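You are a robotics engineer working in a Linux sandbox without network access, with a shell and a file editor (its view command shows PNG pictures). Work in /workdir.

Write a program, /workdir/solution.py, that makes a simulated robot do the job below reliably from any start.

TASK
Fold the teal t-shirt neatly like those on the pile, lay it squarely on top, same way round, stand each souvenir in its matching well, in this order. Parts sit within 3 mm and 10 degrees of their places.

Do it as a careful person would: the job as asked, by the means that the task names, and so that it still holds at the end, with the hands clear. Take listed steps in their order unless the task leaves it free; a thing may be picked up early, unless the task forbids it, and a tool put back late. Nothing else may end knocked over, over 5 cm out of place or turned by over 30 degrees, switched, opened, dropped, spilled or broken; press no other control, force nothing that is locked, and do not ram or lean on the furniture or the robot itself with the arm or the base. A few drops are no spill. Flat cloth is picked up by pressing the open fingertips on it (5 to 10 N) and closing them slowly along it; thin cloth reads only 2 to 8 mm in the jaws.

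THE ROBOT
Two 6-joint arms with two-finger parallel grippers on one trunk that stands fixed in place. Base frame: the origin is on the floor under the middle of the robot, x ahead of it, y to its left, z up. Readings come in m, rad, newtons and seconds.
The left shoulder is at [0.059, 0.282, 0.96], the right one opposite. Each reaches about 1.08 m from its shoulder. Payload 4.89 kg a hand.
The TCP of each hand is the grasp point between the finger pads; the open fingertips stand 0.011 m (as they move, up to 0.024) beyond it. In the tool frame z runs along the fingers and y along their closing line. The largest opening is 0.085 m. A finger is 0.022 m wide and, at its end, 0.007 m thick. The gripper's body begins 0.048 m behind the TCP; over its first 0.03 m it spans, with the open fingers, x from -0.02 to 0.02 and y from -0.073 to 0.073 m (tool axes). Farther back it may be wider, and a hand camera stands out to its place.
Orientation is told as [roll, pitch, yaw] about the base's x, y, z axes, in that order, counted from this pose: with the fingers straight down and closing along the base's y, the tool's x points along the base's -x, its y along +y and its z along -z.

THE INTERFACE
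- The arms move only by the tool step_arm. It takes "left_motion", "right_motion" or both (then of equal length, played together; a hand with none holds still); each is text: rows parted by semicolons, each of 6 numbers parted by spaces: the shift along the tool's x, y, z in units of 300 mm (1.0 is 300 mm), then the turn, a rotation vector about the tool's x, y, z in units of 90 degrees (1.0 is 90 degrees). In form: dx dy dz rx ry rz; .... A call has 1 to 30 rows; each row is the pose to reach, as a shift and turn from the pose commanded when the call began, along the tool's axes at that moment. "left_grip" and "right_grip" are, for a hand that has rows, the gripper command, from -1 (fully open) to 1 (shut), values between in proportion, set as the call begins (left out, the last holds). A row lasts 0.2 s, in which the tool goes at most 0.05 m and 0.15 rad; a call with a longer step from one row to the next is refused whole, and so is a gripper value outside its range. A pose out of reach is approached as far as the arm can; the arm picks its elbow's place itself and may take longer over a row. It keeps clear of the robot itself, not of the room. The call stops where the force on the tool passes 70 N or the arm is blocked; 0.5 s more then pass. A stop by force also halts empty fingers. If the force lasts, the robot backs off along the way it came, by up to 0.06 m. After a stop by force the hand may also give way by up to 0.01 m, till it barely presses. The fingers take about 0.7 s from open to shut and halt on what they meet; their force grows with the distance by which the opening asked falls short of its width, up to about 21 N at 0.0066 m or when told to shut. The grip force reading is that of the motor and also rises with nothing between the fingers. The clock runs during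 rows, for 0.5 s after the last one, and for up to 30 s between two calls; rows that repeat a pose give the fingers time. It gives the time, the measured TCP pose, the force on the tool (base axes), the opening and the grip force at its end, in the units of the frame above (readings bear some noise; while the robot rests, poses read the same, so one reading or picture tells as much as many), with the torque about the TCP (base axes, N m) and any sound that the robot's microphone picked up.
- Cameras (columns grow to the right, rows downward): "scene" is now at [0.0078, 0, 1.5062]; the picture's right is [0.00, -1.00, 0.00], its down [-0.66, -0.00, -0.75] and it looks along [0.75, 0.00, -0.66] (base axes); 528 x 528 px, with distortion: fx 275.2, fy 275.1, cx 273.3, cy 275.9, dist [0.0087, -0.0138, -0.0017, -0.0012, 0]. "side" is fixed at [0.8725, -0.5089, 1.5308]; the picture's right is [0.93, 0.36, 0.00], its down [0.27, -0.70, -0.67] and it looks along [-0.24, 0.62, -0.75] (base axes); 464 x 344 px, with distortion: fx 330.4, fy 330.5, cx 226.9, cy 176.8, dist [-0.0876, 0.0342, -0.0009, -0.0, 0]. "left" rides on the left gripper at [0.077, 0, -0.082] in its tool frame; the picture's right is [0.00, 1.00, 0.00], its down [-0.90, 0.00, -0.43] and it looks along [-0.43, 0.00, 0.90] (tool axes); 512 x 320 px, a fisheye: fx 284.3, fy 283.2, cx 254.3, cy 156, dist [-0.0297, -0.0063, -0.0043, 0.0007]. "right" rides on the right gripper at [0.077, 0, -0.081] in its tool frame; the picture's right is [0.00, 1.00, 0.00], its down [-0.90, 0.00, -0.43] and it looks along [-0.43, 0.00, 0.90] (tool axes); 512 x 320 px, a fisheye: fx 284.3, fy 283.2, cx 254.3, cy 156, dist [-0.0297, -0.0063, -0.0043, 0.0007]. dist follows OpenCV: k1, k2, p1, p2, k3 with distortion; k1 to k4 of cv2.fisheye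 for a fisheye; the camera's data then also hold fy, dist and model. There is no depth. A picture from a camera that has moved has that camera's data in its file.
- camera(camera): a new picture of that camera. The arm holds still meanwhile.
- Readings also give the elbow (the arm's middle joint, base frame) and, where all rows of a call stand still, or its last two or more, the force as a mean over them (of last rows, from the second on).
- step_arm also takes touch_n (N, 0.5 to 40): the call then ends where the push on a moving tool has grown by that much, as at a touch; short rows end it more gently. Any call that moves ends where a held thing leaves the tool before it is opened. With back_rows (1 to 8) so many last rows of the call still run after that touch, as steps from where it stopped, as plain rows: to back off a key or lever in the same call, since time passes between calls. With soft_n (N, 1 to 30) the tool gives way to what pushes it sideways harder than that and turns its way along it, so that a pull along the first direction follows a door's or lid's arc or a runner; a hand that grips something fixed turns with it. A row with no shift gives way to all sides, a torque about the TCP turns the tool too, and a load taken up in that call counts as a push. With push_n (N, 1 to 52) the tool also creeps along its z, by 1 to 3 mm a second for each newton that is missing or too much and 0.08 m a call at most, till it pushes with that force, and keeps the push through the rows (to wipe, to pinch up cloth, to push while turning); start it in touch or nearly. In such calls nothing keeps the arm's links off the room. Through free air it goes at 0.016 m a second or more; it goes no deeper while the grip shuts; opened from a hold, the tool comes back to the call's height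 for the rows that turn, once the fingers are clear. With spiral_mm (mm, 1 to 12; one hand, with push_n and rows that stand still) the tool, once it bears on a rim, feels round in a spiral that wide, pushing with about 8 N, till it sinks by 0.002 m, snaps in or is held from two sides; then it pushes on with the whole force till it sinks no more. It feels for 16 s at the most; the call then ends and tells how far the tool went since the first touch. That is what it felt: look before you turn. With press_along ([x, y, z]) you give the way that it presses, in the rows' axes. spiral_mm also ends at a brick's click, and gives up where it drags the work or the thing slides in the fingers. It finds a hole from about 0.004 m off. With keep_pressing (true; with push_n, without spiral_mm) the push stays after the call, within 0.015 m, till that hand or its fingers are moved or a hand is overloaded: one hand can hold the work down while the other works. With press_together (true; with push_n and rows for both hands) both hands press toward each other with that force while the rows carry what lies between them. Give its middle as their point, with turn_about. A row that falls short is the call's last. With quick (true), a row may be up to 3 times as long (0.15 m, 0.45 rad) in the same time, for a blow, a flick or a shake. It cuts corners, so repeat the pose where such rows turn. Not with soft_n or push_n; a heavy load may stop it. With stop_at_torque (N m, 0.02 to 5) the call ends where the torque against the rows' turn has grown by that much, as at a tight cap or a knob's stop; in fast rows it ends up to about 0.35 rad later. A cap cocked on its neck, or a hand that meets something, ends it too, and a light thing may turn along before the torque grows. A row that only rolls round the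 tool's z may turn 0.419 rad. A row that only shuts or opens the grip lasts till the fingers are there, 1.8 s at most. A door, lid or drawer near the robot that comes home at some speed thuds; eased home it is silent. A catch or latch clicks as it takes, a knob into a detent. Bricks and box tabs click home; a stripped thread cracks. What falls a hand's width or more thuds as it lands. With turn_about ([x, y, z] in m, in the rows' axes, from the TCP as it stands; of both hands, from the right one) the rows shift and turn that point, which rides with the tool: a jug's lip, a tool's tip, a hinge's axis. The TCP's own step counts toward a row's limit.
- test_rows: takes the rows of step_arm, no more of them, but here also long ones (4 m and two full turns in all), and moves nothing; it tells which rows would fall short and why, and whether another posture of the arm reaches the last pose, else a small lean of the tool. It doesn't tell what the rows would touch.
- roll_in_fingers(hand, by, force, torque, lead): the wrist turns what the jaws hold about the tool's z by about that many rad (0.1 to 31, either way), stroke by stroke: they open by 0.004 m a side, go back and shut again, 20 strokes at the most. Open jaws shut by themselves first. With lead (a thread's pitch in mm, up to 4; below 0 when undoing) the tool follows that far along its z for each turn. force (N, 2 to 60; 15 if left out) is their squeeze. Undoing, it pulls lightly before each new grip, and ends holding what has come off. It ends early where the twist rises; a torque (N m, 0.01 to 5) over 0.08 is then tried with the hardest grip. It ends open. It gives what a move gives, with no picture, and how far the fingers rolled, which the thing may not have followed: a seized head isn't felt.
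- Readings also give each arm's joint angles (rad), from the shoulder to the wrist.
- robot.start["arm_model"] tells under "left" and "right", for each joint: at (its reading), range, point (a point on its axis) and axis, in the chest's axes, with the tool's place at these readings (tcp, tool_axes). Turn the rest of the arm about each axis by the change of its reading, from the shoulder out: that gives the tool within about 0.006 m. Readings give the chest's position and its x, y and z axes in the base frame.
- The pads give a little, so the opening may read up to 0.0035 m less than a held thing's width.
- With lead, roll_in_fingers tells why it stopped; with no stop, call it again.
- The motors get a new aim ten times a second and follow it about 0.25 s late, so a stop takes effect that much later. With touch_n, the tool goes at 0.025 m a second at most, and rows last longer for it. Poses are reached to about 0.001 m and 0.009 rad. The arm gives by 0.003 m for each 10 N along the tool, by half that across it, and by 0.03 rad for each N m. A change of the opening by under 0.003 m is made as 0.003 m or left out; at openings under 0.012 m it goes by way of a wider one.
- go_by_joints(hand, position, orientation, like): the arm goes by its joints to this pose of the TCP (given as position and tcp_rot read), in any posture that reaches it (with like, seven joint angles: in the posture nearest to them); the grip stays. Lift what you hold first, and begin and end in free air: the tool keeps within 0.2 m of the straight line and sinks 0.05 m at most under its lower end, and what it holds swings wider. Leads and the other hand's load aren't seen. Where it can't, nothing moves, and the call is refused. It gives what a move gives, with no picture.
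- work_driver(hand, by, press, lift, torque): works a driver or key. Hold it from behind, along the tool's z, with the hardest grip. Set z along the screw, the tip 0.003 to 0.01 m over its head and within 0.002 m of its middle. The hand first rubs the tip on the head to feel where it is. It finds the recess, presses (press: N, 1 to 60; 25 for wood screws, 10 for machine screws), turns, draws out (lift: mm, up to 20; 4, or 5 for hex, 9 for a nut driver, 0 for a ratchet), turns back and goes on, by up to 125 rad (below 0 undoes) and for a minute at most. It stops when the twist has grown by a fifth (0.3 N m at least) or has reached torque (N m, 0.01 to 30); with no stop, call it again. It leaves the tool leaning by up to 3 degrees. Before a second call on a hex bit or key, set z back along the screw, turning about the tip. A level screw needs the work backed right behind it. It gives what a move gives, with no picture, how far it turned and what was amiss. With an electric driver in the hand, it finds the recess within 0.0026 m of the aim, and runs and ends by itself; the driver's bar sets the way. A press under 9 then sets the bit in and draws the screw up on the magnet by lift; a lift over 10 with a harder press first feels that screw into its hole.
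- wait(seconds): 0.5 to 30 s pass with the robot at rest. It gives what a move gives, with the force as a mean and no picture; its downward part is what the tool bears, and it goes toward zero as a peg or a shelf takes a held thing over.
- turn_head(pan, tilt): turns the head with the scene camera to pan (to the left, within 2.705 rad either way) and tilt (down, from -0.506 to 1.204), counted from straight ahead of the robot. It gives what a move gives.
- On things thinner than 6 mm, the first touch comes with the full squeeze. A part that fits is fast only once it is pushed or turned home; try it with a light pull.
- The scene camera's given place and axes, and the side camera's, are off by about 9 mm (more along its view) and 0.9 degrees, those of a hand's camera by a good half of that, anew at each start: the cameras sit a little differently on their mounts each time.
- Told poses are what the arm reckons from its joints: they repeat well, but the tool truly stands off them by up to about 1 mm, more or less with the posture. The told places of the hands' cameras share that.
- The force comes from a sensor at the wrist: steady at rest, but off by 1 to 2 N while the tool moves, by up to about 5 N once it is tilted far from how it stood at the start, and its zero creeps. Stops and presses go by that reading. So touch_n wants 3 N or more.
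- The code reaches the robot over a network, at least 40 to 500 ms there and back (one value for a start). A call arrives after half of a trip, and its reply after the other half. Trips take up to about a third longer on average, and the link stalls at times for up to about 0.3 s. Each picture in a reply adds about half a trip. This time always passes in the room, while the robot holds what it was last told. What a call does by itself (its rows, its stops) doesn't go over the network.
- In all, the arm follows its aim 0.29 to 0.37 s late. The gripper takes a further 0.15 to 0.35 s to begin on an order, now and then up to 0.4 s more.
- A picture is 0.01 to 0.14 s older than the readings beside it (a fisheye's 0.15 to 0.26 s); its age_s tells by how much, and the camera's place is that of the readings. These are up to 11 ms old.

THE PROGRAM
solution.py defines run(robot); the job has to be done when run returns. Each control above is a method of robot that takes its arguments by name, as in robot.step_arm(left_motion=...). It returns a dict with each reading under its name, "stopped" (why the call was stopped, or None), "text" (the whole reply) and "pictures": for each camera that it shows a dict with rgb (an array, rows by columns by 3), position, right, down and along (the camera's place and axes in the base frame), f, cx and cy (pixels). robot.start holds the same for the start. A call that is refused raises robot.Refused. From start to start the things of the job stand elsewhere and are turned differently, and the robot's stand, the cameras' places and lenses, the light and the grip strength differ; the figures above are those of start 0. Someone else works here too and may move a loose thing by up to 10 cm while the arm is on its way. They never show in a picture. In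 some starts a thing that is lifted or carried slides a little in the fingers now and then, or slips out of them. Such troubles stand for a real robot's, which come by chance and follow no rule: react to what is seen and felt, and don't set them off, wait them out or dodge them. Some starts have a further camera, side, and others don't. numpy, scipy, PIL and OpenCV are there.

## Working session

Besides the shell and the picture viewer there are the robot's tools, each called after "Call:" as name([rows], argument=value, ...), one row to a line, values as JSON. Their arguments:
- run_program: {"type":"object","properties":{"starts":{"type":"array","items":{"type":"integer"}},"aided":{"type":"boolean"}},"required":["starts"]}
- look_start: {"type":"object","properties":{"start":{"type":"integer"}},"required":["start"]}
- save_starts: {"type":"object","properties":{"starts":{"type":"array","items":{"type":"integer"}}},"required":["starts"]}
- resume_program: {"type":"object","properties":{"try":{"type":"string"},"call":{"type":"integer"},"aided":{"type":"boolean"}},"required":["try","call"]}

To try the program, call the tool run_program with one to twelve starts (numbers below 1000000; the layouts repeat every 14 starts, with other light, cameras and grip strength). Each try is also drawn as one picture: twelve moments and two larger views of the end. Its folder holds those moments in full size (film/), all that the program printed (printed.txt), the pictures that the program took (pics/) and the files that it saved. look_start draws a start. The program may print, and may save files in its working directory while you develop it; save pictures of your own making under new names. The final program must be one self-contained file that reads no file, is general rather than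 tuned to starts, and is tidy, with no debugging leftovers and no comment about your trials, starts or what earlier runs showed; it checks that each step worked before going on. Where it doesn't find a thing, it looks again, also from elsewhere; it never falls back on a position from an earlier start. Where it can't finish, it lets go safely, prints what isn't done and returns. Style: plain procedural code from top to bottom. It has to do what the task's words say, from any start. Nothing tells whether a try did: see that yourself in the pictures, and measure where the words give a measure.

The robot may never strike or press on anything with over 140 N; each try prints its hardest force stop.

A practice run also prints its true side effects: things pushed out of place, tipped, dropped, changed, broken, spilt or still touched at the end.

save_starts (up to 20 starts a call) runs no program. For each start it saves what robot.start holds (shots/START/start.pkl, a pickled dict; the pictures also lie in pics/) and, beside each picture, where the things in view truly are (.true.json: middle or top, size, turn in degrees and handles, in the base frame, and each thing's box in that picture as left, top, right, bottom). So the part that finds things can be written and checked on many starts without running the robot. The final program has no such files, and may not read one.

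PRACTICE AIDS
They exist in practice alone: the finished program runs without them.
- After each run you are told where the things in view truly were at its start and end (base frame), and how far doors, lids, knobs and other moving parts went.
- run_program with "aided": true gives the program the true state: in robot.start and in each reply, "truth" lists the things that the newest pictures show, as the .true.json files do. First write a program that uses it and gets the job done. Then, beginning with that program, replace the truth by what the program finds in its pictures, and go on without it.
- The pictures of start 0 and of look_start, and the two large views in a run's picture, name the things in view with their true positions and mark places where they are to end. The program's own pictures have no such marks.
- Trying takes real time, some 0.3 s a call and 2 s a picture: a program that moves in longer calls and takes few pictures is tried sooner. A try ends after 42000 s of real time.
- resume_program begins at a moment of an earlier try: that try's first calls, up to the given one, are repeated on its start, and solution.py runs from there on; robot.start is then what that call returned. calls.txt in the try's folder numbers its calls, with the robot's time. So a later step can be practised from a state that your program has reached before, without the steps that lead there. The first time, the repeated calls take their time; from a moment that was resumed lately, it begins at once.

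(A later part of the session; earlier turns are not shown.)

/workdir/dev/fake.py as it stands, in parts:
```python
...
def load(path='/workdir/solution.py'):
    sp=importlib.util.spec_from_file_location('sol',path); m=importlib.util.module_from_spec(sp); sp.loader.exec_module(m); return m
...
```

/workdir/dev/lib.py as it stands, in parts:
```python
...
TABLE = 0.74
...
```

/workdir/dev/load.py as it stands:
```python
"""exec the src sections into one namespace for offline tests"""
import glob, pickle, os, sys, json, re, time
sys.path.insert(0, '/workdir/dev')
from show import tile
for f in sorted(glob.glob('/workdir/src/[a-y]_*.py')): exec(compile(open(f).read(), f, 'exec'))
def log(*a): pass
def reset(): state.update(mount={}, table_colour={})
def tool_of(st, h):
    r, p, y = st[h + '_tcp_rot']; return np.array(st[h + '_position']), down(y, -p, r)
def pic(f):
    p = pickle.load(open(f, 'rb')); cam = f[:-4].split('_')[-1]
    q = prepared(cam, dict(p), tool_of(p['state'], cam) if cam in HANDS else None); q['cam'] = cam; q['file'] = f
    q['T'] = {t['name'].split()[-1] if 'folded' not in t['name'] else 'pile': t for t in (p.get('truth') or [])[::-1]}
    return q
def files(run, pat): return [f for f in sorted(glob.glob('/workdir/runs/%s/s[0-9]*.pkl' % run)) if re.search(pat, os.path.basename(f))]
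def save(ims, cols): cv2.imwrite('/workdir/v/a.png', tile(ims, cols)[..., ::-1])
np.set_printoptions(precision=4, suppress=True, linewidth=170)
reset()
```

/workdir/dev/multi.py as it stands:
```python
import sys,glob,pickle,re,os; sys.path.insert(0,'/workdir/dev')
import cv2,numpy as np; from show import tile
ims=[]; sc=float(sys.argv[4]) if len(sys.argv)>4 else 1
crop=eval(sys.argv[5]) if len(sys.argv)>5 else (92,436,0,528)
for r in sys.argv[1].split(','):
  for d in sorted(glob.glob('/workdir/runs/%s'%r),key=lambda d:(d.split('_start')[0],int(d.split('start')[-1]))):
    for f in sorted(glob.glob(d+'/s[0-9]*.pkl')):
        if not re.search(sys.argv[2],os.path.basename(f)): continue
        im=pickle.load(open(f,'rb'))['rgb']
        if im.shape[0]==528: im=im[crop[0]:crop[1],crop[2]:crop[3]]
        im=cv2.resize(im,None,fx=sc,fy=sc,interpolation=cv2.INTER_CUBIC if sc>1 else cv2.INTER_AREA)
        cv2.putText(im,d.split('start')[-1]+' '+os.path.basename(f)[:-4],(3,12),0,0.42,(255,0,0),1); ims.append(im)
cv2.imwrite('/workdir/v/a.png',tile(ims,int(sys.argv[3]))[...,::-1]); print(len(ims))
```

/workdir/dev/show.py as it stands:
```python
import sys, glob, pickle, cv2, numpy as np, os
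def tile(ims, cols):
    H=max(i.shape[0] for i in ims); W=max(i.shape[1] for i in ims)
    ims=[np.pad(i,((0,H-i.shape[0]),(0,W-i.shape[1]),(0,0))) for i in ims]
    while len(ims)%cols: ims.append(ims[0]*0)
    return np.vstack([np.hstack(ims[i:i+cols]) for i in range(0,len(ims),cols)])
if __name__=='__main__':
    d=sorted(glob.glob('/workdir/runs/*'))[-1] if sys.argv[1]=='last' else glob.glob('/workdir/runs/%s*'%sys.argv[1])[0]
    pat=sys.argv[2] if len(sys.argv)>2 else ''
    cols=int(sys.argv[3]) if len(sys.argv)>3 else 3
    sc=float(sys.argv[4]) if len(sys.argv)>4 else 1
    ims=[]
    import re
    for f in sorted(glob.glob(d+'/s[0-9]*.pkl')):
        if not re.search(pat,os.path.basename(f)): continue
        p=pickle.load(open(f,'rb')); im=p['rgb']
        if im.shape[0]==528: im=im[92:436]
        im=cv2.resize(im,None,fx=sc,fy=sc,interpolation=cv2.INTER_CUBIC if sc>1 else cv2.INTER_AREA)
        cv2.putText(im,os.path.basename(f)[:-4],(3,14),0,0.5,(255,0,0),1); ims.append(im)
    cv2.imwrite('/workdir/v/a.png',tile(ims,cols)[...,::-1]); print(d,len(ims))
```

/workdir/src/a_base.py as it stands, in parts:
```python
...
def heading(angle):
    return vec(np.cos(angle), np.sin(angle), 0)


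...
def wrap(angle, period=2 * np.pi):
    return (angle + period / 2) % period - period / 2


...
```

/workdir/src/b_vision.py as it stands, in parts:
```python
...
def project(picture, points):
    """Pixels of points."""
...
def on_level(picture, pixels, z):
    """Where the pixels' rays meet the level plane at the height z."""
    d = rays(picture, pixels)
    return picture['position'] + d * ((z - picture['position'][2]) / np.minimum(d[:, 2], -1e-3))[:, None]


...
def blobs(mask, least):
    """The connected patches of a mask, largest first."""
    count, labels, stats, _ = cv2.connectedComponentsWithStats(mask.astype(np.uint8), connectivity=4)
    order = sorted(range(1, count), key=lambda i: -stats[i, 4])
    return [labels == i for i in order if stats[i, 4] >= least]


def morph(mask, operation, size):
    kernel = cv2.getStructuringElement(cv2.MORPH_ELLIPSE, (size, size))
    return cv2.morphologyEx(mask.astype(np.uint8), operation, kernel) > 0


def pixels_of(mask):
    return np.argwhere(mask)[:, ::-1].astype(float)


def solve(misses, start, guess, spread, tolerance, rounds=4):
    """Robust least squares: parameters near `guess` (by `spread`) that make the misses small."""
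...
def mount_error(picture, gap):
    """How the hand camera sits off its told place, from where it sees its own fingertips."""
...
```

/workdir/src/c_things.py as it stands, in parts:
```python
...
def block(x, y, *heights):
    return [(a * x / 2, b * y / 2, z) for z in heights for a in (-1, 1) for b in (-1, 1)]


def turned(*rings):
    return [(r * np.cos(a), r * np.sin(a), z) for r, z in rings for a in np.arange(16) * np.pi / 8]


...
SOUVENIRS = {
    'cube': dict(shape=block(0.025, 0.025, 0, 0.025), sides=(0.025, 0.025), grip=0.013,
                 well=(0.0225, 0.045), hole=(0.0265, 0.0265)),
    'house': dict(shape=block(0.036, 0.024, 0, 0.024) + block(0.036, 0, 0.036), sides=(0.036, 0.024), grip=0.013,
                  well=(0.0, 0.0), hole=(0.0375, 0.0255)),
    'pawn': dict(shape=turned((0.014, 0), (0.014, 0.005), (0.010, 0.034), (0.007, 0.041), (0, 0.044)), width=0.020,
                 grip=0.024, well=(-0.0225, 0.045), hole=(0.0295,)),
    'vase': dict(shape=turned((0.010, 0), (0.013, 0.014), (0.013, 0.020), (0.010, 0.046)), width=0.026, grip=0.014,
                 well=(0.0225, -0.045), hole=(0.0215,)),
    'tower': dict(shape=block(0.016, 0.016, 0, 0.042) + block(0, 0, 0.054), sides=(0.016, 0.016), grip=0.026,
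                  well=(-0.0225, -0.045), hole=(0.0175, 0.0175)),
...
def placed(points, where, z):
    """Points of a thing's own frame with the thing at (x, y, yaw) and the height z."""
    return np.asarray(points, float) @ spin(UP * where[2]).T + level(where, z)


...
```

View /workdir/v/a.png

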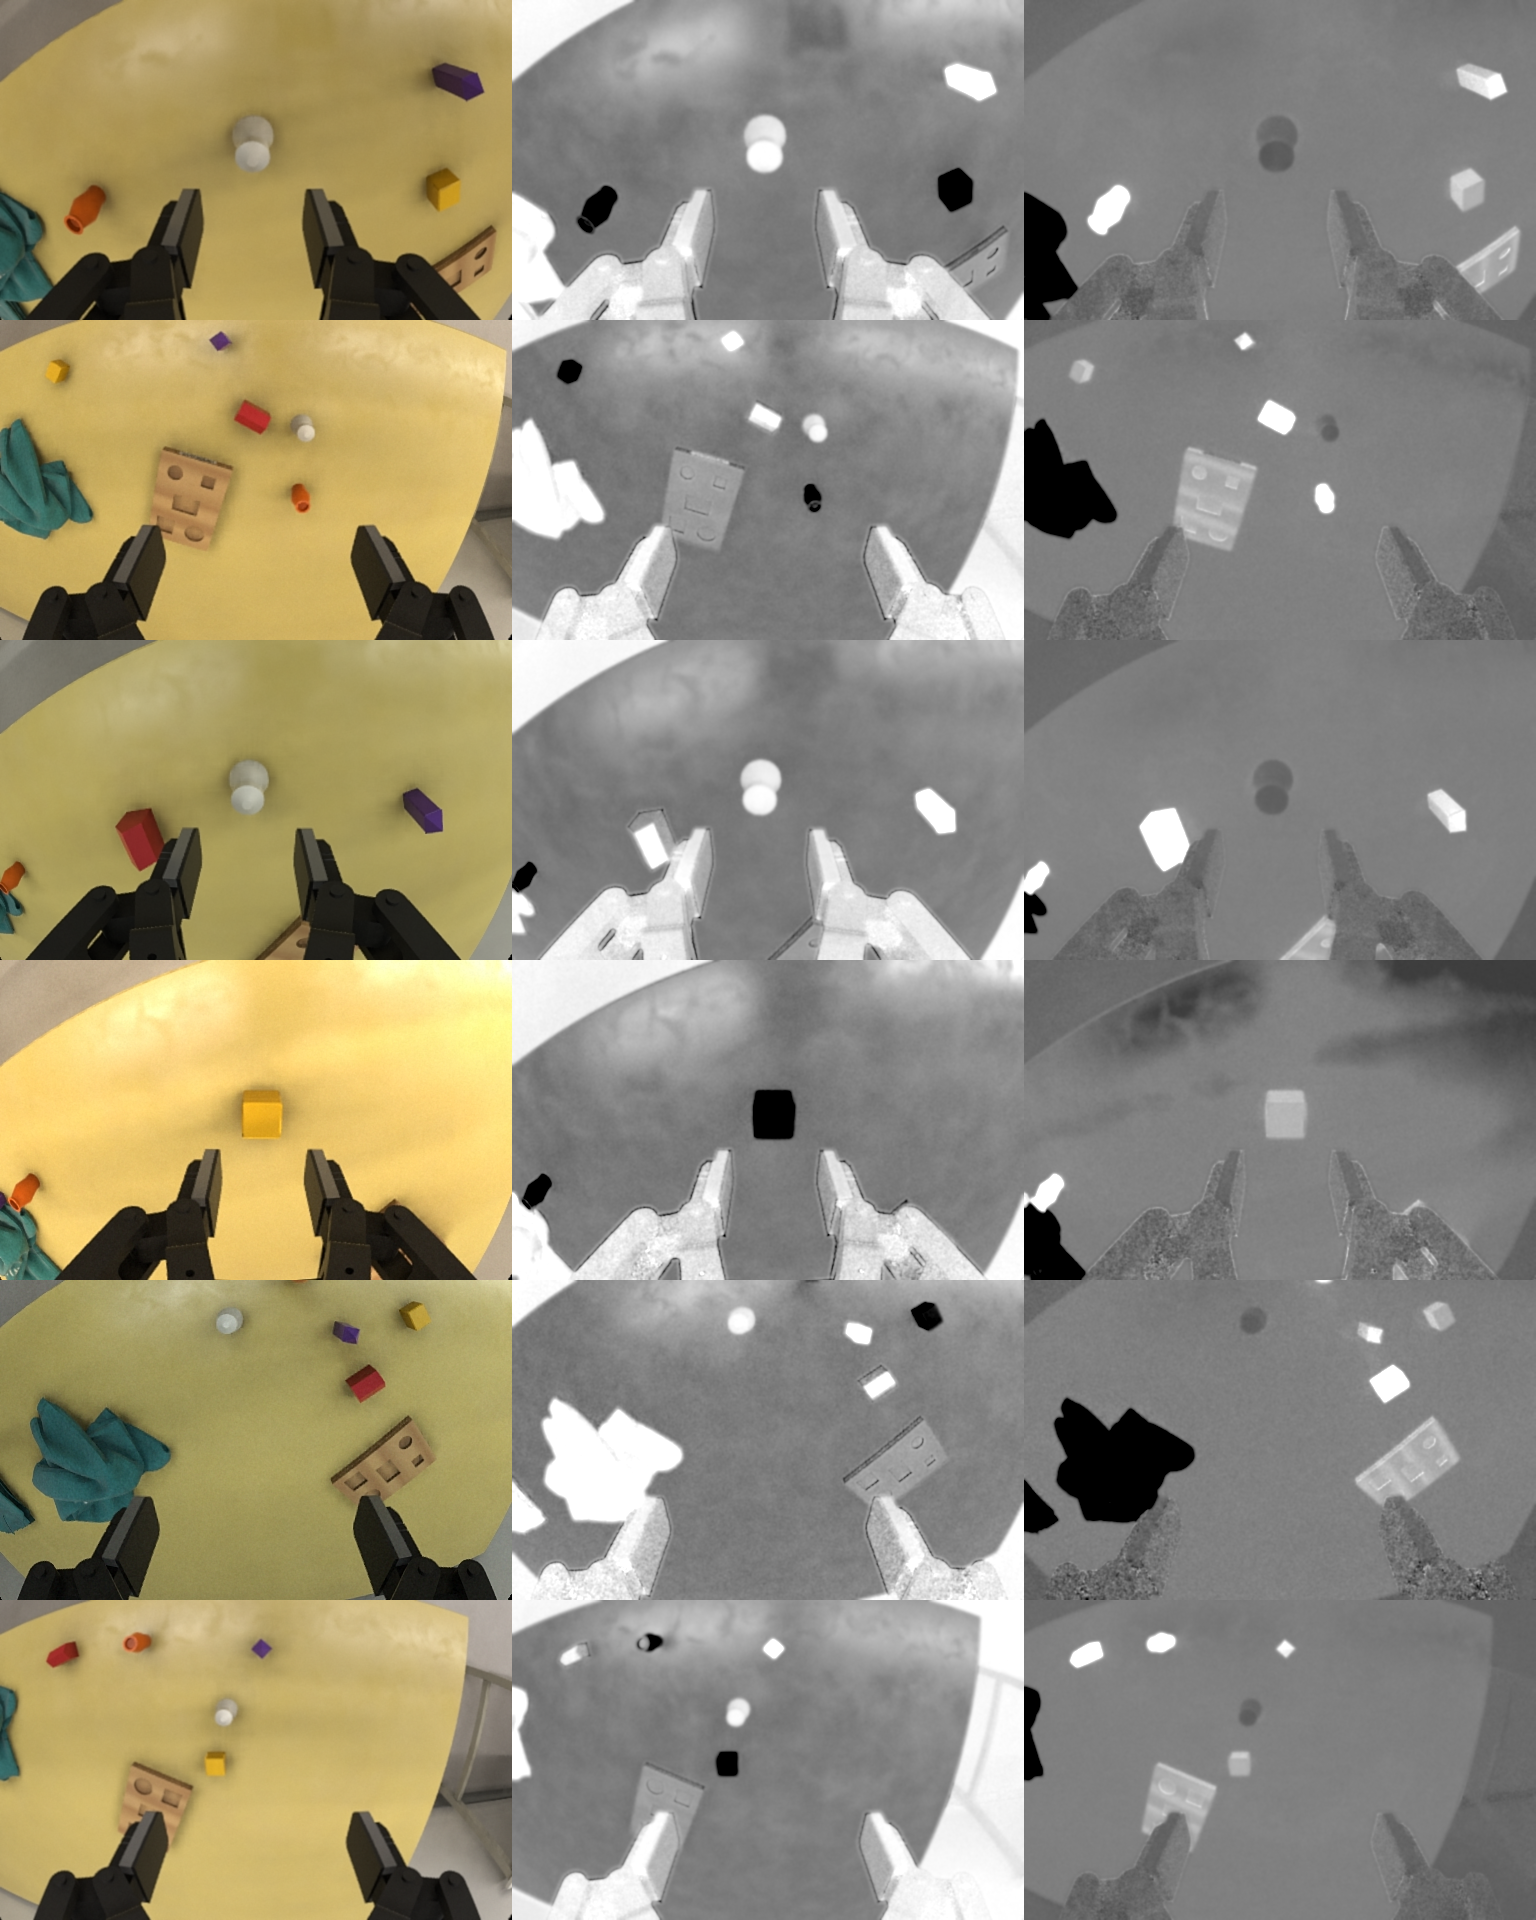

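```bash
cd /workdir; cat >> src/c_things.py <<'E'

def own_fingers(picture):
    """Where a hand camera sees its own fingers, with a margin."""
    dark = morph((picture['light'] < -0.85) & (np.abs(picture['red']) < 0.3), cv2.MORPH_OPEN, 3)
    fingers = sum((patch for patch in blobs(dark, 500) if patch[-1].any()), np.zeros(dark.shape)) > 0
    return morph(fingers, cv2.MORPH_DILATE, 7)


def teal(picture):
    """Where the picture shows the shirts' colour."""
    r, g, b = cv2.split(cv2.GaussianBlur(picture['rgb'].astype(np.float32), (0, 0), 0.7))
    return (r < 0.72 * g - 1) & (r < 0.66 * b + 3) & (b > 0.72 * g) & (picture['blue'] < 0.62 - 0.1 * picture['red']) & (g > 14)


def colour_of(picture, name):
    """Where the picture shows a souvenir's colour."""
    red, blue, light = picture['red'], picture['blue'], picture['light']
    purple = (blue > 0.4) & (red > 0.05) & (red < 0.25 + 0.4 * blue)
    if name == 'cube':
        mask = (blue < -0.22) & (red > 0.0) & (red < 0.2 - 0.15 * blue)
    elif name == 'house':
        mask = morph(red + 0.25 * blue > 0.72, cv2.MORPH_OPEN, 3) & ~purple
        mask = morph(mask, cv2.MORPH_DILATE, 5) & (red > 0.45)
    elif name == 'vase':
        mask = (red > 0.33 - 0.1 * blue) & (blue < 0.45) & ~morph(colour_of(picture, 'house'), cv2.MORPH_DILATE, 3)
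    elif name == 'tower':
        mask = purple & ~own_fingers(picture)
    else:
        floor = cv2.morphologyEx(blue, cv2.MORPH_OPEN, np.ones((71, 71), np.uint8))
        mask = (blue > np.maximum(0.14 + 0.6 * floor, 0.14)) & (red < 0.03) & (red > -0.22) & (light > -0.6)
        mask &= ~morph(own_fingers(picture), cv2.MORPH_DILATE, 7)
    return morph(mask, cv2.MORPH_OPEN, 5)


def fit_silhouette(picture, patch, shape, z, yaws):
    """(misfit in m, (x, y, yaw)) of a convex shape on the level z whose silhouette is the patch."""
    ways = np.array([heading(a)[:2] for a in np.arange(24) * np.pi / 12]).T
    pixels = pixels_of(patch)
    reach = (pixels @ ways).max(axis=0)
    middle = on_level(picture, pixels.mean(axis=0), z + np.mean(shape, axis=0)[2])[0]

    def misses(values):
        return (project(picture, placed(shape, values, z)) @ ways).max(axis=0) + values[3] - reach

    fits = []
    for yaw in yaws:
        guess = vec(middle[0], middle[1], yaw, 0)
        values = solve(misses, guess, guess, vec(0.02, 0.02, 1.0, 0.4), 1.5, 5)
        misfit = np.sqrt(np.mean(misses(values) ** 2) + 0.25 * values[3] ** 2)
        fits.append((misfit * np.linalg.norm(middle - picture['position']) / picture['f'], tuple(values[:3])))
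    return min(fits)


def find_souvenir(picture, name):
    """The best match of an upright souvenir on the table, as (misfit, (x, y, yaw)), or None."""
    part, cloth, fits = SOUVENIRS[name], teal(picture), []
    yaws = [0.0] if 'width' in part else np.arange(0, np.pi if name == 'house' else np.pi / 2, np.pi / 6)
    for patch in blobs(colour_of(picture, name), 50)[:6]:
        spot = on_level(picture, pixels_of(patch).mean(axis=0), TABLE + 0.02)[0]
        area = patch.sum() * (np.linalg.norm(spot - picture['position']) / picture['f']) ** 2
        rim = morph(patch, cv2.MORPH_DILATE, 15) & ~morph(patch, cv2.MORPH_DILATE, 7)
        if not (0.5 < spot[0] < 1.25 and 0.00018 < area < 0.003) or cloth[rim].mean() > 0.6:
            continue
        if name == 'pawn' and np.median(picture['blue'][patch]) - np.median(picture['blue'][rim]) < 0.13:
            continue
        fits.append(fit_silhouette(picture, patch, part['shape'], TABLE, yaws))
    return min(fits, default=None)

E
cat > dev/t11.py <<'E'
exec(open('/workdir/dev/load.py').read())
rows={n:[] for n in SOUVENIRS}; bad=[]
t0=time.time(); cnt=0
for k in range(12):
    reset(); fs=files('006_start%d'%k,'(survey|hover).*left'); p=pic(fs[0]); state['mount']['left']=mount_error(p,0.085)[0]
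    for f in fs:
        p=pic(f)
        for n in SOUVENIRS:
            if 'hover' in f and n not in f: continue
            r=find_souvenir(p,n); T=p['T'].get(n); cnt+=1
            if T is None:
                if r: print('ghost',k,os.path.basename(f),n,np.round(r[0]*1000,2),np.round(r[1],3))
                continue
            if r is None: print('miss',k,os.path.basename(f),n,np.round(project(p,T['centre']))); continue
            e=(np.array(r[1][:2])-T['centre'][:2])*1000; ey=np.degrees(wrap(r[1][2]-np.radians(T['yaw']),np.pi if n=='house' else np.pi/2)) if 'sides' in SOUVENIRS[n] else 0
            rows[n].append(('hover' in f,r[0]*1000,*e,ey))
            if np.hypot(*e)>9 or abs(ey)>8 or r[0]>0.0012: print('bad',k,os.path.basename(f),n,np.round([r[0]*1000,*e,ey],1),np.round(project(p,T['centre'])))
for n,v in rows.items():
    v=np.array(v)
    for h in (0,1): w=v[v[:,0]==h,1:]; print(n,h,len(w),'med',np.round(np.median(w,0),2),'p90',np.round(np.percentile(np.abs(w),90,axis=0),2))
print((time.time()-t0)/cnt)
E
python3 dev/t11.py
```

```text
bad 0 s001_survey_left.pkl house [ 1.7 -1.7  1.6  2.2] [ 74. 162.]
bad 0 s001_survey_left.pkl tower [ 1.1 -1.8 -1.3  8. ] [267.  58.]
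bad 0 s003_survey_left.pkl house [ 1.4 -1.8 -1.2  1.7] [252. 137.]
bad 0 s003_survey_left.pkl tower [ 1.4 -2.1 -1.5  7.5] [463.   7.]
bad 0 s010_hover_house_left.pkl house [ 3.1 -2.  -0.2  0.6] [253. 155.]
miss 1 s001_survey_left.pkl house [111. 264.]
bad 1 s001_survey_left.pkl vase [ 1.3 -1.7  2.5  0. ] [ 50. 128.]
bad 1 s001_survey_left.pkl tower [ 1.8 -1.9  3.4 17.2] [ 10. 140.]
bad 1 s003_survey_left.pkl cube [ 1.6 -1.8 -1.5 -6.4] [420.  53.]
bad 1 s003_survey_left.pkl house [ 1.6 -2.6  0.2  1.8] [272. 255.]
bad 1 s003_survey_left.pkl tower [ 1.5 -2.4  2.   5.1] [124. 135.]
bad 1 s012_hover_house_left.pkl house [ 3.  -3.1 -0.9  0.2] [261. 161.]
bad 1 s016_hover_tower_left.pkl tower [ 1.5 -3.6  0.9 -2.3] [261. 152.]
bad 2 s001_survey_left.pkl cube [ 1.3 -0.6 -4.4  5.4] [ 30. 181.]
bad 2 s001_survey_left.pkl pawn [  23.3 -207.1  -40.9    0. ] [ 52. 137.]
bad 2 s001_survey_left.pkl tower [ 1.2 -0.7 -3.8 -0.8] [ 75. 151.]
bad 2 s003_survey_left.pkl house [ 2.8  2.1 -1.8 17. ] [427.   5.]
bad 2 s003_survey_left.pkl tower [ 1.4 -1.6 -1.7  3.6] [255. 124.]
bad 2 s006_hover_house_left.pkl house [  2.9  -1.1  -1.  -13.8] [255. 151.]
bad 3 s001_survey_left.pkl house [ 1.3 -1.2  2.2  2.6] [91. 94.]
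bad 3 s001_survey_left.pkl vase [ 7.4 -2.1  7.   0. ] [ -1. 117.]
bad 3 s010_hover_house_left.pkl house [ 13.2 -50.7  -8.6 -66.5] [324. 233.]
bad 4 s001_survey_left.pkl house [ 1.4  1.7 -3.5  0.9] [186. 234.]
bad 4 s001_survey_left.pkl tower [ 1.4  2.3 -5.6  4.4] [ 69. 227.]
bad 4 s003_survey_left.pkl cube [ 1.3 -1.  -3.5  3.5] [390.  13.]
bad 4 s003_survey_left.pkl house [ 1.4 -1.9 -2.5 -0.4] [383. 191.]
miss 4 s003_survey_left.pkl vase [225. -35.]
miss 5 s001_survey_left.pkl pawn [57. 89.]
bad 5 s001_survey_left.pkl tower [ 1.3 -0.4  1.3  4.4] [130. 106.]
bad 5 s003_survey_left.pkl house [ 1.3 -1.2  1.2  0.9] [366. 106.]
miss 5 s003_survey_left.pkl vase [299.  -9.]
bad 5 s003_survey_left.pkl tower [ 1.4 -0.4  0.5  3.8] [347.  53.]
bad 5 s008_hover_house_left.pkl house [ 3.8 -3.4 -0.7  0.7] [254. 165.]
bad 6 s001_survey_left.pkl house [ 1.5 -2.3  0.6 -1.6] [61. 56.]
miss 6 s001_survey_left.pkl pawn [225. 116.]
bad 6 s003_survey_left.pkl house [ 4.   1.6 -0.1 -9.3] [219.   2.]
miss 6 s003_survey_left.pkl vase [342. -15.]
bad 6 s003_survey_left.pkl tower [ 4.9 -0.7 -2.  28.9] [455.   1.]
bad 6 s012_hover_house_left.pkl house [ 3.2 -2.6  1.3 20.7] [257. 165.]
bad 7 s001_survey_left.pkl vase [1.3 2.8 3.  0. ] [ 14. 130.]
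bad 7 s003_survey_left.pkl house [ 1.5  0.3 -0.3 -0.1] [359.  10.]
bad 7 s003_survey_left.pkl pawn [ 2.  -1.1  0.6  0. ] [120. 199.]
bad 7 s008_hover_house_left.pkl house [ 3.8 -4.2 -0.1 -1.4] [256. 153.]
bad 7 s014_hover_pawn_left.pkl pawn [1.6 0.4 1.5 0. ] [256. 137.]
bad 8 s001_survey_left.pkl house [ 1.4  0.3  0.5 -1.6] [279.  91.]
miss 8 s001_survey_left.pkl pawn [244. 175.]
bad 8 s001_survey_left.pkl tower [ 1.4  1.1  1.8 -5.1] [156.  36.]
bad 8 s003_survey_left.pkl cube [ 1.3 -0.8  1.5  9.3] [452. 149.]
bad 8 s003_survey_left.pkl house [ 1.5 -0.2  1.2  2.9] [465.  37.]
miss 8 s003_survey_left.pkl vase [415. -24.]
miss 8 s003_survey_left.pkl tower [368. -23.]
bad 8 s008_hover_tower_left.pkl tower [ 1.3 -1.6  0.9 -3.9] [256. 155.]
bad 9 s001_survey_left.pkl house [ 1.3 -1.1 -0.3  0.8] [252.  99.]
bad 9 s003_survey_left.pkl cube [  5.7   4.8  -2.4 -25.7] [214.  -2.]
bad 9 s003_survey_left.pkl vase [ 1.3 -2.1 -1.   0. ] [478. 118.]
miss 9 s003_survey_left.pkl tower [426. -27.]
bad 10 s001_survey_left.pkl cube [ 1.2 -2.9  1.8 -1.7] [28. 41.]
bad 10 s001_survey_left.pkl house [ 1.7 -3.1 -0.7 -3.4] [202. 119.]
bad 10 s001_survey_left.pkl pawn [  29.  -293.7  -38.2    0. ] [ 76. 190.]
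bad 10 s001_survey_left.pkl tower [ 1.3 -2.9  1.7 -1.1] [73. 68.]
miss 10 s003_survey_left.pkl cube [151.  -9.]
bad 10 s003_survey_left.pkl house [ 1.3 -3.   0.4  1.9] [411.  67.]
miss 10 s003_survey_left.pkl vase [336. -23.]
bad 10 s006_hover_house_left.pkl house [ 3.9 -5.4  1.8 -3. ] [251. 159.]
miss 11 s001_survey_left.pkl cube [113. 260.]
bad 11 s001_survey_left.pkl house [ 1.7 -3.1  2.5 -1. ] [ 17. 120.]
miss 11 s001_survey_left.pkl pawn [58. 68.]
bad 11 s001_survey_left.pkl tower [ 3.1 -3.   3.3 -8.7] [ 4. 51.]
bad 11 s003_survey_left.pkl cube [ 1.2 -9.9  1.8  2.3] [275. 248.]
bad 11 s003_survey_left.pkl house [ 1.3 -3.6  0.8 -1.3] [137. 100.]
bad 11 s003_survey_left.pkl pawn [ 9.1 -3.3 -0.2  0. ] [222.  16.]
bad 11 s003_survey_left.pkl tower [ 1.7 -2.6 -0.8 15.8] [104.   7.]
bad 11 s016_hover_house_left.pkl house [ 3.5 -6.2  1.2  0. ] [260. 153.]
cube 0 22 med [ 1.03 -1.09 -1.04  1.52] p90 [1.33 3.62 3.4  6.36]
cube 1 11 med [ 0.7  -1.95  0.11 -0.2 ] p90 [0.77 2.38 3.08 2.07]
house 0 23 med [ 1.4  -1.22  0.42  0.84] p90 [1.71 3.06 2.45 3.28]
house 1 10 med [ 3.37 -3.24 -0.15  0.13] p90 [ 4.87 10.63  2.51 25.31]
pawn 0 20 med [ 0.7  -1.34 -0.06  0.  ] p90 [10.54 24.59  7.9   0.  ]
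pawn 1 10 med [ 0.43 -0.61  0.08  0.  ] p90 [0.61 1.72 1.45 0.  ]
vase 0 19 med [ 1.08 -1.82  0.64  0.  ] p90 [1.33 3.22 2.84 0.  ]
vase 1 11 med [ 0.67 -2.12  0.45  0.  ] p90 [0.78 2.81 1.42 0.  ]
tower 0 22 med [ 1.27 -1.75 -0.03  2.54] p90 [ 1.78  3.    3.37 15.13]
tower 1 10 med [ 0.94 -1.85  0.9  -1.83] p90 [1.32 2.76 2.25 4.06]
0.01294324841610221
```

```bash
cd /workdir; cat > dev/t12.py <<'E'
exec(open('/workdir/dev/load.py').read())
ims=[]
for k,pat,n in eval(sys.argv[1]):
    reset(); fs=files('006_start%d'%k,'survey.*left'); state['mount']['left']=mount_error(pic(fs[0]),0.085)[0]
    p=pic(files('006_start%d'%k,pat)[0]); T=p['T'][n]; c=np.round(project(p,T['centre'])).astype(int); o=np.clip(c-40,0,[432,240])
    im=cv2.resize(p['rgb'][o[1]:o[1]+80,o[0]:o[0]+80],None,fx=4,fy=4,interpolation=cv2.INTER_CUBIC)
    m=cv2.resize(colour_of(p,n)[o[1]:o[1]+80,o[0]:o[0]+80].astype(np.uint8),None,fx=4,fy=4,interpolation=0)
    cv2.drawContours(im,cv2.findContours(m,cv2.RETR_LIST,cv2.CHAIN_APPROX_NONE)[0],-1,(0,255,0),1)
    r=find_souvenir(p,n)
    if r:
        for a in project(p,placed(SOUVENIRS[n]['shape'],r[1],TABLE)): cv2.circle(im,tuple(int(x) for x in (a-o+0.5)*4),2,(0,0,255),-1)
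    print(k,n,T['size'],[round(float(p[x][c[1],c[0]]),2) for x in ('red','blue','light')])
    ims.append(im)
save(ims,5)
E
python3 dev/t12.py "[(0,'hover_house','house'),(7,'hover_house','house'),(6,'hover_house','house'),(0,'s001','house'),(3,'s001','house'),(5,'s001','pawn'),(6,'s001','pawn'),(8,'s001','pawn'),(2,'s001','pawn'),(11,'s003','pawn'),(1,'hover_tower','tower'),(0,'hover_pawn','tower'),(0,'hover_pawn','vase'),(0,'hover_vase','vase'),(9,'s003','pawn')]"
```

```text
0 house [0.036, 0.024, 0.036] [1.03, 0.4, -1.27]
7 house [0.036, 0.024, 0.036] [1.05, 0.49, -1.3]
6 house [0.036, 0.024, 0.036] [1.04, 0.51, -1.29]
0 house [0.036, 0.024, 0.036] [1.03, 0.51, -1.21]
3 house [0.036, 0.024, 0.036] [0.93, 0.51, -1.05]
5 pawn [0.028, 0.028, 0.044] [-0.05, 0.35, -0.03]
6 pawn [0.028, 0.028, 0.044] [-0.09, 0.42, 0.19]
8 pawn [0.028, 0.028, 0.044] [-0.09, 0.42, 0.15]
2 pawn [0.028, 0.028, 0.044] [-0.04, 0.32, -0.28]
11 pawn [0.028, 0.028, 0.044] [-0.08, 0.42, 0.1]
1 tower [0.016, 0.016, 0.054] [0.35, 1.21, -1.23]
0 tower [0.016, 0.016, 0.054] [0.32, 1.09, -1.37]
0 vase [0.026, 0.026, 0.046] [0.66, -0.77, -0.79]
0 vase [0.026, 0.026, 0.046] [0.61, -0.42, -0.69]
9 pawn [0.028, 0.028, 0.044] [-0.01, 0.27, -0.39]
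```

View /workdir/v/a.png

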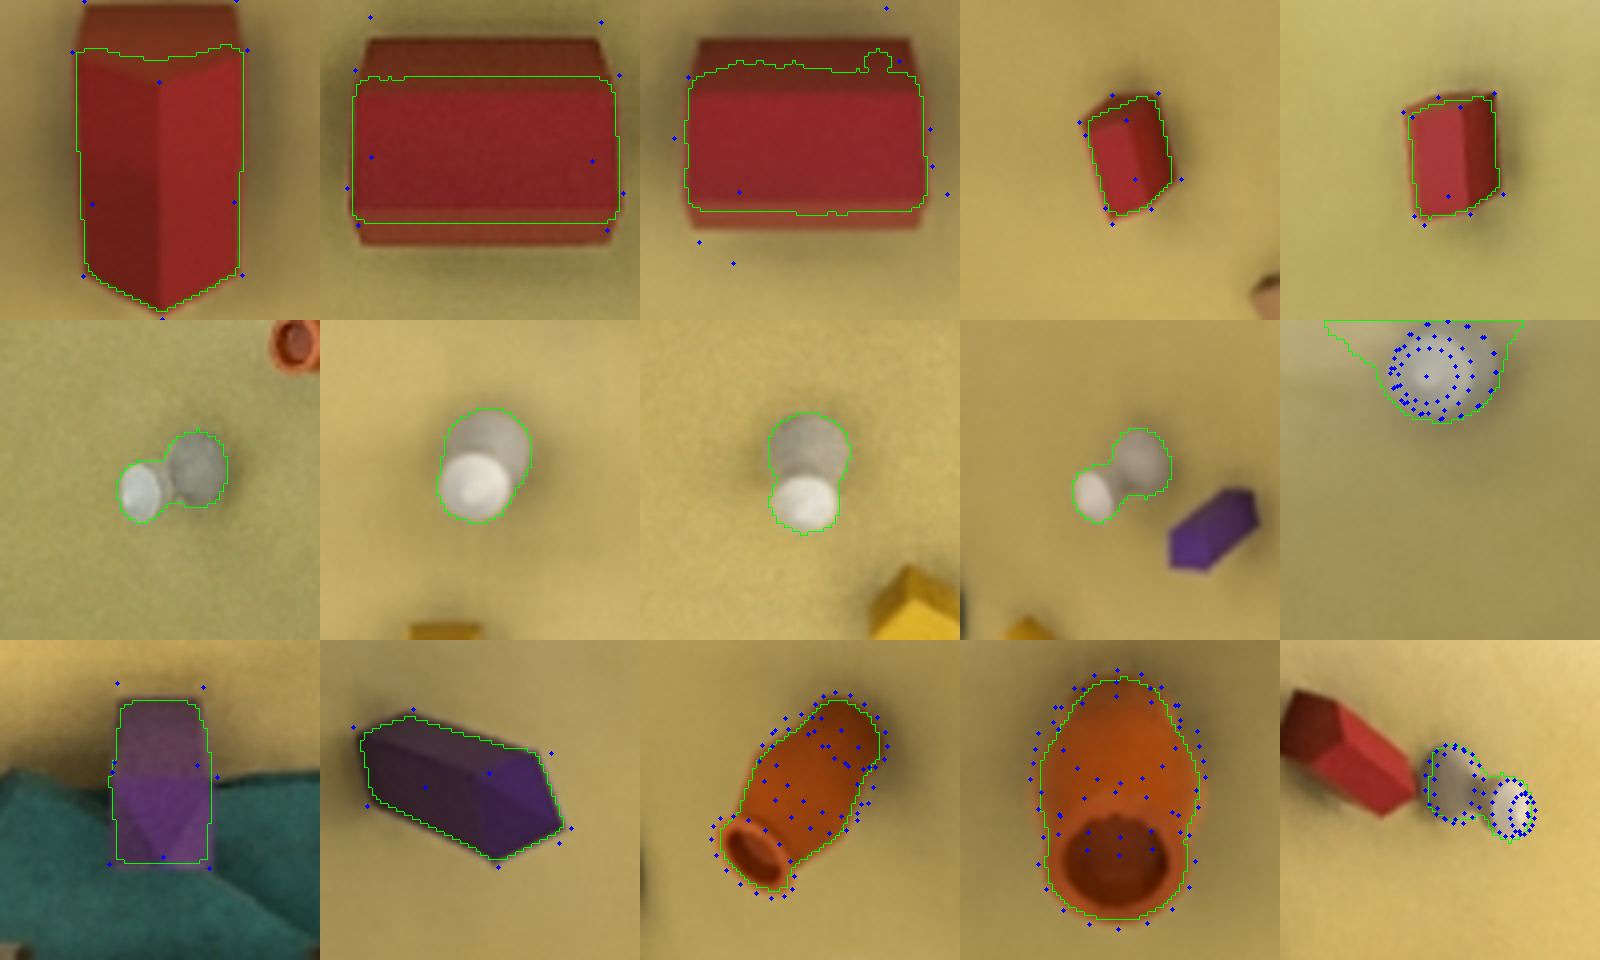

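```bash
cd /workdir; python3 - <<'E'
s=open('src/c_things.py').read()
i=s.index('def colour_of'); j=s.index('def fit_silhouette')
s=s[:i]+'''def colour_of(picture, name):
    """Where the picture shows a souvenir's colour."""
    red, blue, light = picture['red'], picture['blue'], picture['light']
    purple = (blue > 0.3) & (red > 0.03) & (red < 0.12 + 0.4 * blue)
    yellow = (blue < -0.2) & (red > 0.0) & (red < 0.2 - 0.15 * blue)
    if name == 'cube':
        mask = yellow
    elif name == 'tower':
        mask = purple & ~own_fingers(picture)
    elif name == 'pawn':
        glare = cv2.morphologyEx(blue, cv2.MORPH_OPEN, np.ones((55, 55), np.uint8))
        mask = (blue > np.maximum(0.14 + 0.7 * glare, 0.14)) & (red < 0.03) & (red > -0.22) & (light > -0.6)
        mask &= ~morph(own_fingers(picture), cv2.MORPH_DILATE, 7)
    else:
        house = morph((red + 0.3 * blue > 0.8) & ~purple, cv2.MORPH_OPEN, 5)
        vase = morph((red > 0.42) & (blue < -0.3) & (red < 0.8) & ~yellow, cv2.MORPH_OPEN, 5)
        far = [cv2.distanceTransform((~core).astype(np.uint8), cv2.DIST_L2, 3) for core in (house, vase)]
        mine, other = far if name == 'house' else far[::-1]
        mask = (red > 0.27) & ~purple & ~yellow & (mine < other) & (mine < 45)
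    return morph(mask, cv2.MORPH_OPEN, 3)


'''+s[j:]
s=s.replace("guess = vec(middle[0], middle[1], yaw, 0)","guess = vec(middle[0], middle[1], yaw, -0.6)").replace("vec(0.02, 0.02, 1.0, 0.4), 1.5, 5)","vec(0.02, 0.02, 1.0, 0.25), 1.5, 5)").replace("0.25 * values[3] ** 2","0.25 * (values[3] - guess[3]) ** 2")
s=s.replace("blobs(colour_of(picture, name), 50)[:6]","blobs(colour_of(picture, name), 50)[:25]")
s=s.replace("""        rim = morph(patch, cv2.MORPH_DILATE, 15) & ~morph(patch, cv2.MORPH_DILATE, 7)
        if not (0.5 < spot[0] < 1.25 and 0.00018 < area < 0.003) or cloth[rim].mean() > 0.6:
            continue
""","""        if not (0.5 < spot[0] < 1.25 and 0.00018 < area < 0.003):
            continue
        rim = morph(patch, cv2.MORPH_DILATE, 15) & ~morph(patch, cv2.MORPH_DILATE, 7)
        if cloth[rim].mean() > 0.8:
            continue
""")
open('src/c_things.py','w').write(s)
E
cat > dev/t13.py <<'E'
exec(open('/workdir/dev/load.py').read())
from scipy.optimize import minimize
data={n:[] for n in SOUVENIRS}
for k in range(12):
    reset(); fs=files('006_start%d'%k,'(survey|hover).*left'); p=pic(fs[0]); state['mount']['left']=mount_error(p,0.085)[0]
    for f in fs:
        p=pic(f)
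        for n in SOUVENIRS:
            T=p['T'].get(n)
            if not T or np.linalg.norm(p['position']-T['centre'])>0.24: continue
            c=np.round(project(p,T['centre'])).astype(int)
            if not(40<c[0]<470 and 35<c[1]<290): continue
            b=[m for m in blobs(colour_of(p,n),50) if m[c[1],c[0]]]
            if b and not (morph(b[0],cv2.MORPH_DILATE,13)&own_fingers(p)).any(): data[n].append((p,b[0],np.radians(T['yaw'])))
mk={'cube':(lambda v:block(.025-v[0],.025-v[0],0,.025)+block(.025,.025,v[0]/2,.025-v[0]/2),[0.001]),
 'house':(lambda v:block(.036,.024,0,v[0])+block(.036,0,.036),[0.022]),
 'tower':(lambda v:block(.016,.016,0,v[0])+block(0,0,.054),[0.042]),
 'vase':(lambda v:turned((v[0],0),(.013,v[1]),(.013,v[2]),(v[3],.046)),[.0095,.014,.02,.009]),
 'pawn':(lambda v:turned((.014,0),(.014,v[0]),(v[1],v[2]),(v[3],v[4]),(0,.044)),[.005,.01,.035,.007,.041])}
for n,(f,v0) in mk.items():
    D=data[n][:14]
    def cost(v): return np.array([fit_silhouette(p,b,np.array(f(v*0.001)),TABLE,[y])[0]*1000 for p,b,y in D])
    r=least_squares(cost,np.array(v0)*1000,diff_step=0.02,loss='soft_l1',f_scale=0.5,max_nfev=12)
    print(n,len(data[n]),np.round(r.x,1),np.round(cost(r.x),2))
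E
python3 dev/t13.py
```

```text
cube 19 [4.2] [0.52 0.37 0.49 0.36 0.48 0.58 0.36 0.36 2.46 0.54 0.47 0.38 0.57 0.56]
house 14 [22.6] [0.37 0.32 0.32 0.4  0.34 0.24 0.54 0.31 0.4  0.28 0.54 0.31 0.42 0.38]
tower 19 [38.2] [0.72 0.61 0.56 0.41 0.43 0.55 0.55 0.41 0.2  0.43 0.5  0.67 0.32 0.49]
vase 14 [10.4 15.6 20.2  9.1] [0.36 0.34 0.36 0.32 0.31 0.3  0.38 0.33 0.33 0.31 0.47 0.4  0.36 0.25]
pawn 17 [ 5.  11.  35.9  6.9 40.6] [0.22 0.23 0.35 0.28 0.32 0.33 0.23 0.29 0.26 0.25 0.21 0.15 1.47 0.26]
```

```bash
cd /workdir; sed -i 's/block(0.036, 0.024, 0, 0.024)/block(0.036, 0.024, 0, 0.0225)/; s/block(0.016, 0.016, 0, 0.042)/block(0.016, 0.016, 0, 0.040)/; s/(0.010, 0.034), (0.007, 0.041)/(0.0105, 0.0355), (0.007, 0.041)/; s/(0.013, 0.014), (0.013, 0.020), (0.010, 0.046)/(0.013, 0.015), (0.013, 0.020), (0.009, 0.046)/; s/shape=block(0.025, 0.025, 0, 0.025)/shape=block(0.023, 0.023, 0, 0.025) + block(0.025, 0.025, 0.001, 0.024)/' src/c_things.py; grep -h "tip \|pair" runs/006_start*/log.txt | cut -c1-150 | head -40; grep -h "down\|nipped" runs/007_start4/log.txt runs/008_start6/log.txt | cut -c1-230;  python3 dev/multi.py '006_start[0-5]' '(tipb_right|hang2_scene)' 6 0.62 '(20,400,100,430)'
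```

```text
[107.5] tip [0.6065, 0.0029, 1.115] true 2 [0.64, -0.019, 1.108] err [-0.0335, 0.0219, 0.007]
[131.6] tip [0.6869, 0.0752, 1.044] true 0 [0.569, 0.024, 1.009] err [0.1179, 0.0512, 0.035]
[139.5] pair 2 0 0.528
[141.9] tip [0.5858, 0.0366, 1.1407] true 3 [0.576, 0.046, 1.132] err [0.0098, -0.0094, 0.0087]
[163.4] tip [0.5592, -0.0473, 1.0447] true 1 [0.556, -0.051, 1.028] err [0.0032, 0.0037, 0.0167]
[170.9] pair 3 1 0.4973
[96.8] tip [0.5962, 0.0408, 1.1493] true 2 [0.641, -0.031, 1.103] err [-0.0448, 0.0718, 0.0463]
[115.1] tip [0.5873, 0.0243, 1.0557] true 0 [0.59, 0.026, 1.034] err [-0.0027, -0.0017, 0.0217]
[124.2] pair 2 0 0.4863
[125.2] tip [0.6338, -0.0362, 1.1005] true 2 [0.632, -0.041, 1.099] err [0.0018, 0.0048, 0.0015]
[141.8] tip [0.6178, -0.0358, 1.0781] true 0 [0.609, -0.032, 1.042] err [0.0088, -0.0038, 0.0361]
[147.2] pair 2 0 0.495
[119.0] tip [0.5738, 0.0322, 1.1345] true 2 [0.681, -0.015, 1.13] err [-0.1072, 0.0472, 0.0045]
[141.8] tip [0.5847, -0.0262, 1.0097] true 0 [0.585, -0.029, 1.0] err [-0.0003, 0.0028, 0.0097]
[150.0] pair 2 0 0.5323
[106.1] tip [0.6143, -0.0193, 1.1053] true 2 [0.619, -0.025, 1.1] err [-0.0047, 0.0057, 0.0053]
[123.1] tip [0.6338, 0.0074, 1.0673] true 0 [0.62, 0.003, 1.037] err [0.0138, 0.0044, 0.0303]
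[128.8] pair 2 0 0.5
[81.0] tip [0.6172, -0.0271, 1.1111] true 2 [0.632, -0.027, 1.102] err [-0.0148, -0.0001, 0.0091]
[94.6] tip [0.5912, -0.0034, 1.0585] true 0 [0.609, 0.018, 1.031] err [-0.0178, -0.0214, 0.0275]
[103.1] pair 2 0 0.506
[101.2] tip [0.6107, -0.0095, 1.1085] true 2 [0.613, -0.012, 1.1] err [-0.0023, 0.0025, 0.0085]
[120.2] tip [0.6097, -0.0111, 1.0487] true 0 [0.601, -0.011, 1.041] err [0.0087, -0.0001, 0.0077]
[126.5] pair 2 0 0.4933
[93.8] tip [0.5698, 0.0566, 1.1433] true 3 [0.571, 0.059, 1.13] err [-0.0012, -0.0024, 0.0133]
[111.2] tip [0.5601, -0.0679, 1.0388] true 1 [0.564, -0.058, 1.031] err [-0.0039, -0.0099, 0.0078]
[120.5] pair 3 1 0.5032
[97.5] tip [0.5808, 0.0507, 1.131] true 2 [0.687, -0.001, 1.119] err [-0.1062, 0.0517, 0.012]
[116.5] tip [0.5799, -0.0458, 1.1326] true 1 [0.627, 0.012, 1.157] err [-0.0471, -0.0578, -0.0244]
[125.3] pair 2 1 0.38
[68.5] tip [0.5983, 0.0618, 1.1454] true 3 [0.602, 0.067, 1.135] err [-0.0037, -0.0052, 0.0104]
[83.0] tip [0.5594, -0.0615, 1.0413] true 1 [0.554, -0.06, 1.03] err [0.0054, -0.0015, 0.0113]
[91.5] pair 3 1 0.5007
[70.4] tip [0.5798, 0.0053, 1.1326] true 2 [0.619, -0.034, 1.093] err [-0.0392, 0.0393, 0.0396]
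[89.0] tip [0.6117, -0.053, 1.044] true 0 [0.597, -0.051, 1.028] err [0.0147, -0.002, 0.016]
[99.0] pair 2 0 0.498
[147.3] slvdown real=27 l p=[0.89, 0.151, 0.767] F=[-0.3, 0.6, 6.3] w=0.0456 gf=1.1 r p=[0.889, -0.196, 0.766] F=[0.2, 1.2, 7.3] w=0.0460 gf=1.5
[150.4] slvnipped real=101 l p=[0.891, 0.15, 0.77] F=[0.2, -1.5, 9.9] w=0.0049 gf=24.0 r p=[0.89, -0.194, 0.768] F=[-0.2, 2.0, 11.9] w=0.0046 gf=23.8
[163.5] hemdown real=289 l p=[0.609, 0.139, 0.766] F=[-0.8, 0.3, 5.9] w=0.0460 gf=1.1 r p=[0.61, -0.182, 0.764] F=[-0.1, 1.0, 6.9] w=0.0460 gf=1.5
[166.2] hemnipped real=335 l p=[0.61, 0.139, 0.768] F=[-0.2, -1.1, 11.4] w=0.0019 gf=22.2 r p=[0.61, -0.18, 0.767] F=[0.0, 2.6, 12.9] w=0.0015 gf=23.9
[179.9] halfdown real=486 l p=[0.967, 0.074, 0.765] F=[-0.4, 0.9, 5.4] w=0.0555 gf=0.9 r p=[0.969, -0.115, 0.764] F=[-0.6, 1.1, 7.0] w=0.0566 gf=1.9
[182.6] halfnipped real=528 l p=[0.966, 0.072, 0.768] F=[-0.6, -3.3, 8.3] w=0.0019 gf=23.6 r p=[0.969, -0.114, 0.768] F=[-1.4, 4.3, 13.4] w=0.0027 gf=23.9
[199.9] edgedown real=697 l p=[0.55, 0.35, 1.05] F=[-0.4, 0.0, 0.0] w=0.0300 gf=0.0 r p=[0.768, -0.021, 0.758] F=[0.0, 0.0, 0.3] w=0.0657 gf=0.2
[203.0] edgenipped real=714 l p=[0.55, 0.35, 1.05] F=[0.0, 0.3, -0.2] w=0.0300 gf=0.1 r p=[0.768, -0.02, 0.764] F=[-4.2, -0.3, 11.0] w=0.0000 gf=18.3
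[172.5] pitdown real=13 l p=[0.78, 0.151, 0.764] F=[-0.8, 0.2, 4.6] w=0.0456 gf=0.9 r p=[0.779, -0.186, 0.765] F=[0.7, -0.4, 5.6] w=0.0456 gf=1.1
[179.3] pitnipped real=104 l p=[0.78, 0.15, 0.767] F=[1.0, -2.5, 7.8] w=0.0020 gf=29.6 r p=[0.779, -0.185, 0.768] F=[0.8, 1.9, 9.5] w=0.0052 gf=6.0
[196.5] hemdown real=258 l p=[0.601, 0.149, 0.763] F=[0.4, 0.3, 2.4] w=0.0452 gf=0.2 r p=[0.6, -0.185, 0.764] F=[-0.2, -0.2, 6.0] w=0.0456 gf=1.2
[200.1] hemnipped real=295 l p=[0.6, 0.15, 0.765] F=[-1.1, 0.0, 6.7] w=0.0000 gf=24.3 r p=[0.6, -0.184, 0.767] F=[1.6, -0.8, 10.9] w=0.0036 gf=29.6
[217.7] halfdown real=421 l p=[0.59, 0.076, 0.763] F=[-0.2, -0.7, 4.8] w=0.0555 gf=1.1 r p=[0.59, -0.11, 0.764] F=[-0.4, 0.3, 9.3] w=0.0555 gf=2.8
[221.5] halfnipped real=468 l p=[0.59, 0.074, 0.767] F=[1.1, -7.4, 13.1] w=0.0040 gf=30.0 r p=[0.59, -0.109, 0.769] F=[-0.2, 4.7, 16.9] w=0.0036 gf=29.9
[242.7] edgedown real=656 l p=[0.55, 0.35, 1.05] F=[0.2, -0.6, -0.1] w=0.0300 gf=0.0 r p=[0.787, -0.02, 0.761] F=[2.0, -0.1, 8.6] w=0.0668 gf=3.7
[245.5] edgenipped real=692 l p=[0.549, 0.35, 1.05] F=[0.3, -0.6, 0.1] w=0.0300 gf=0.1 r p=[0.786, -0.02, 0.767] F=[-3.3, -0.4, 19.9] w=0.0016 gf=29.4
18
```

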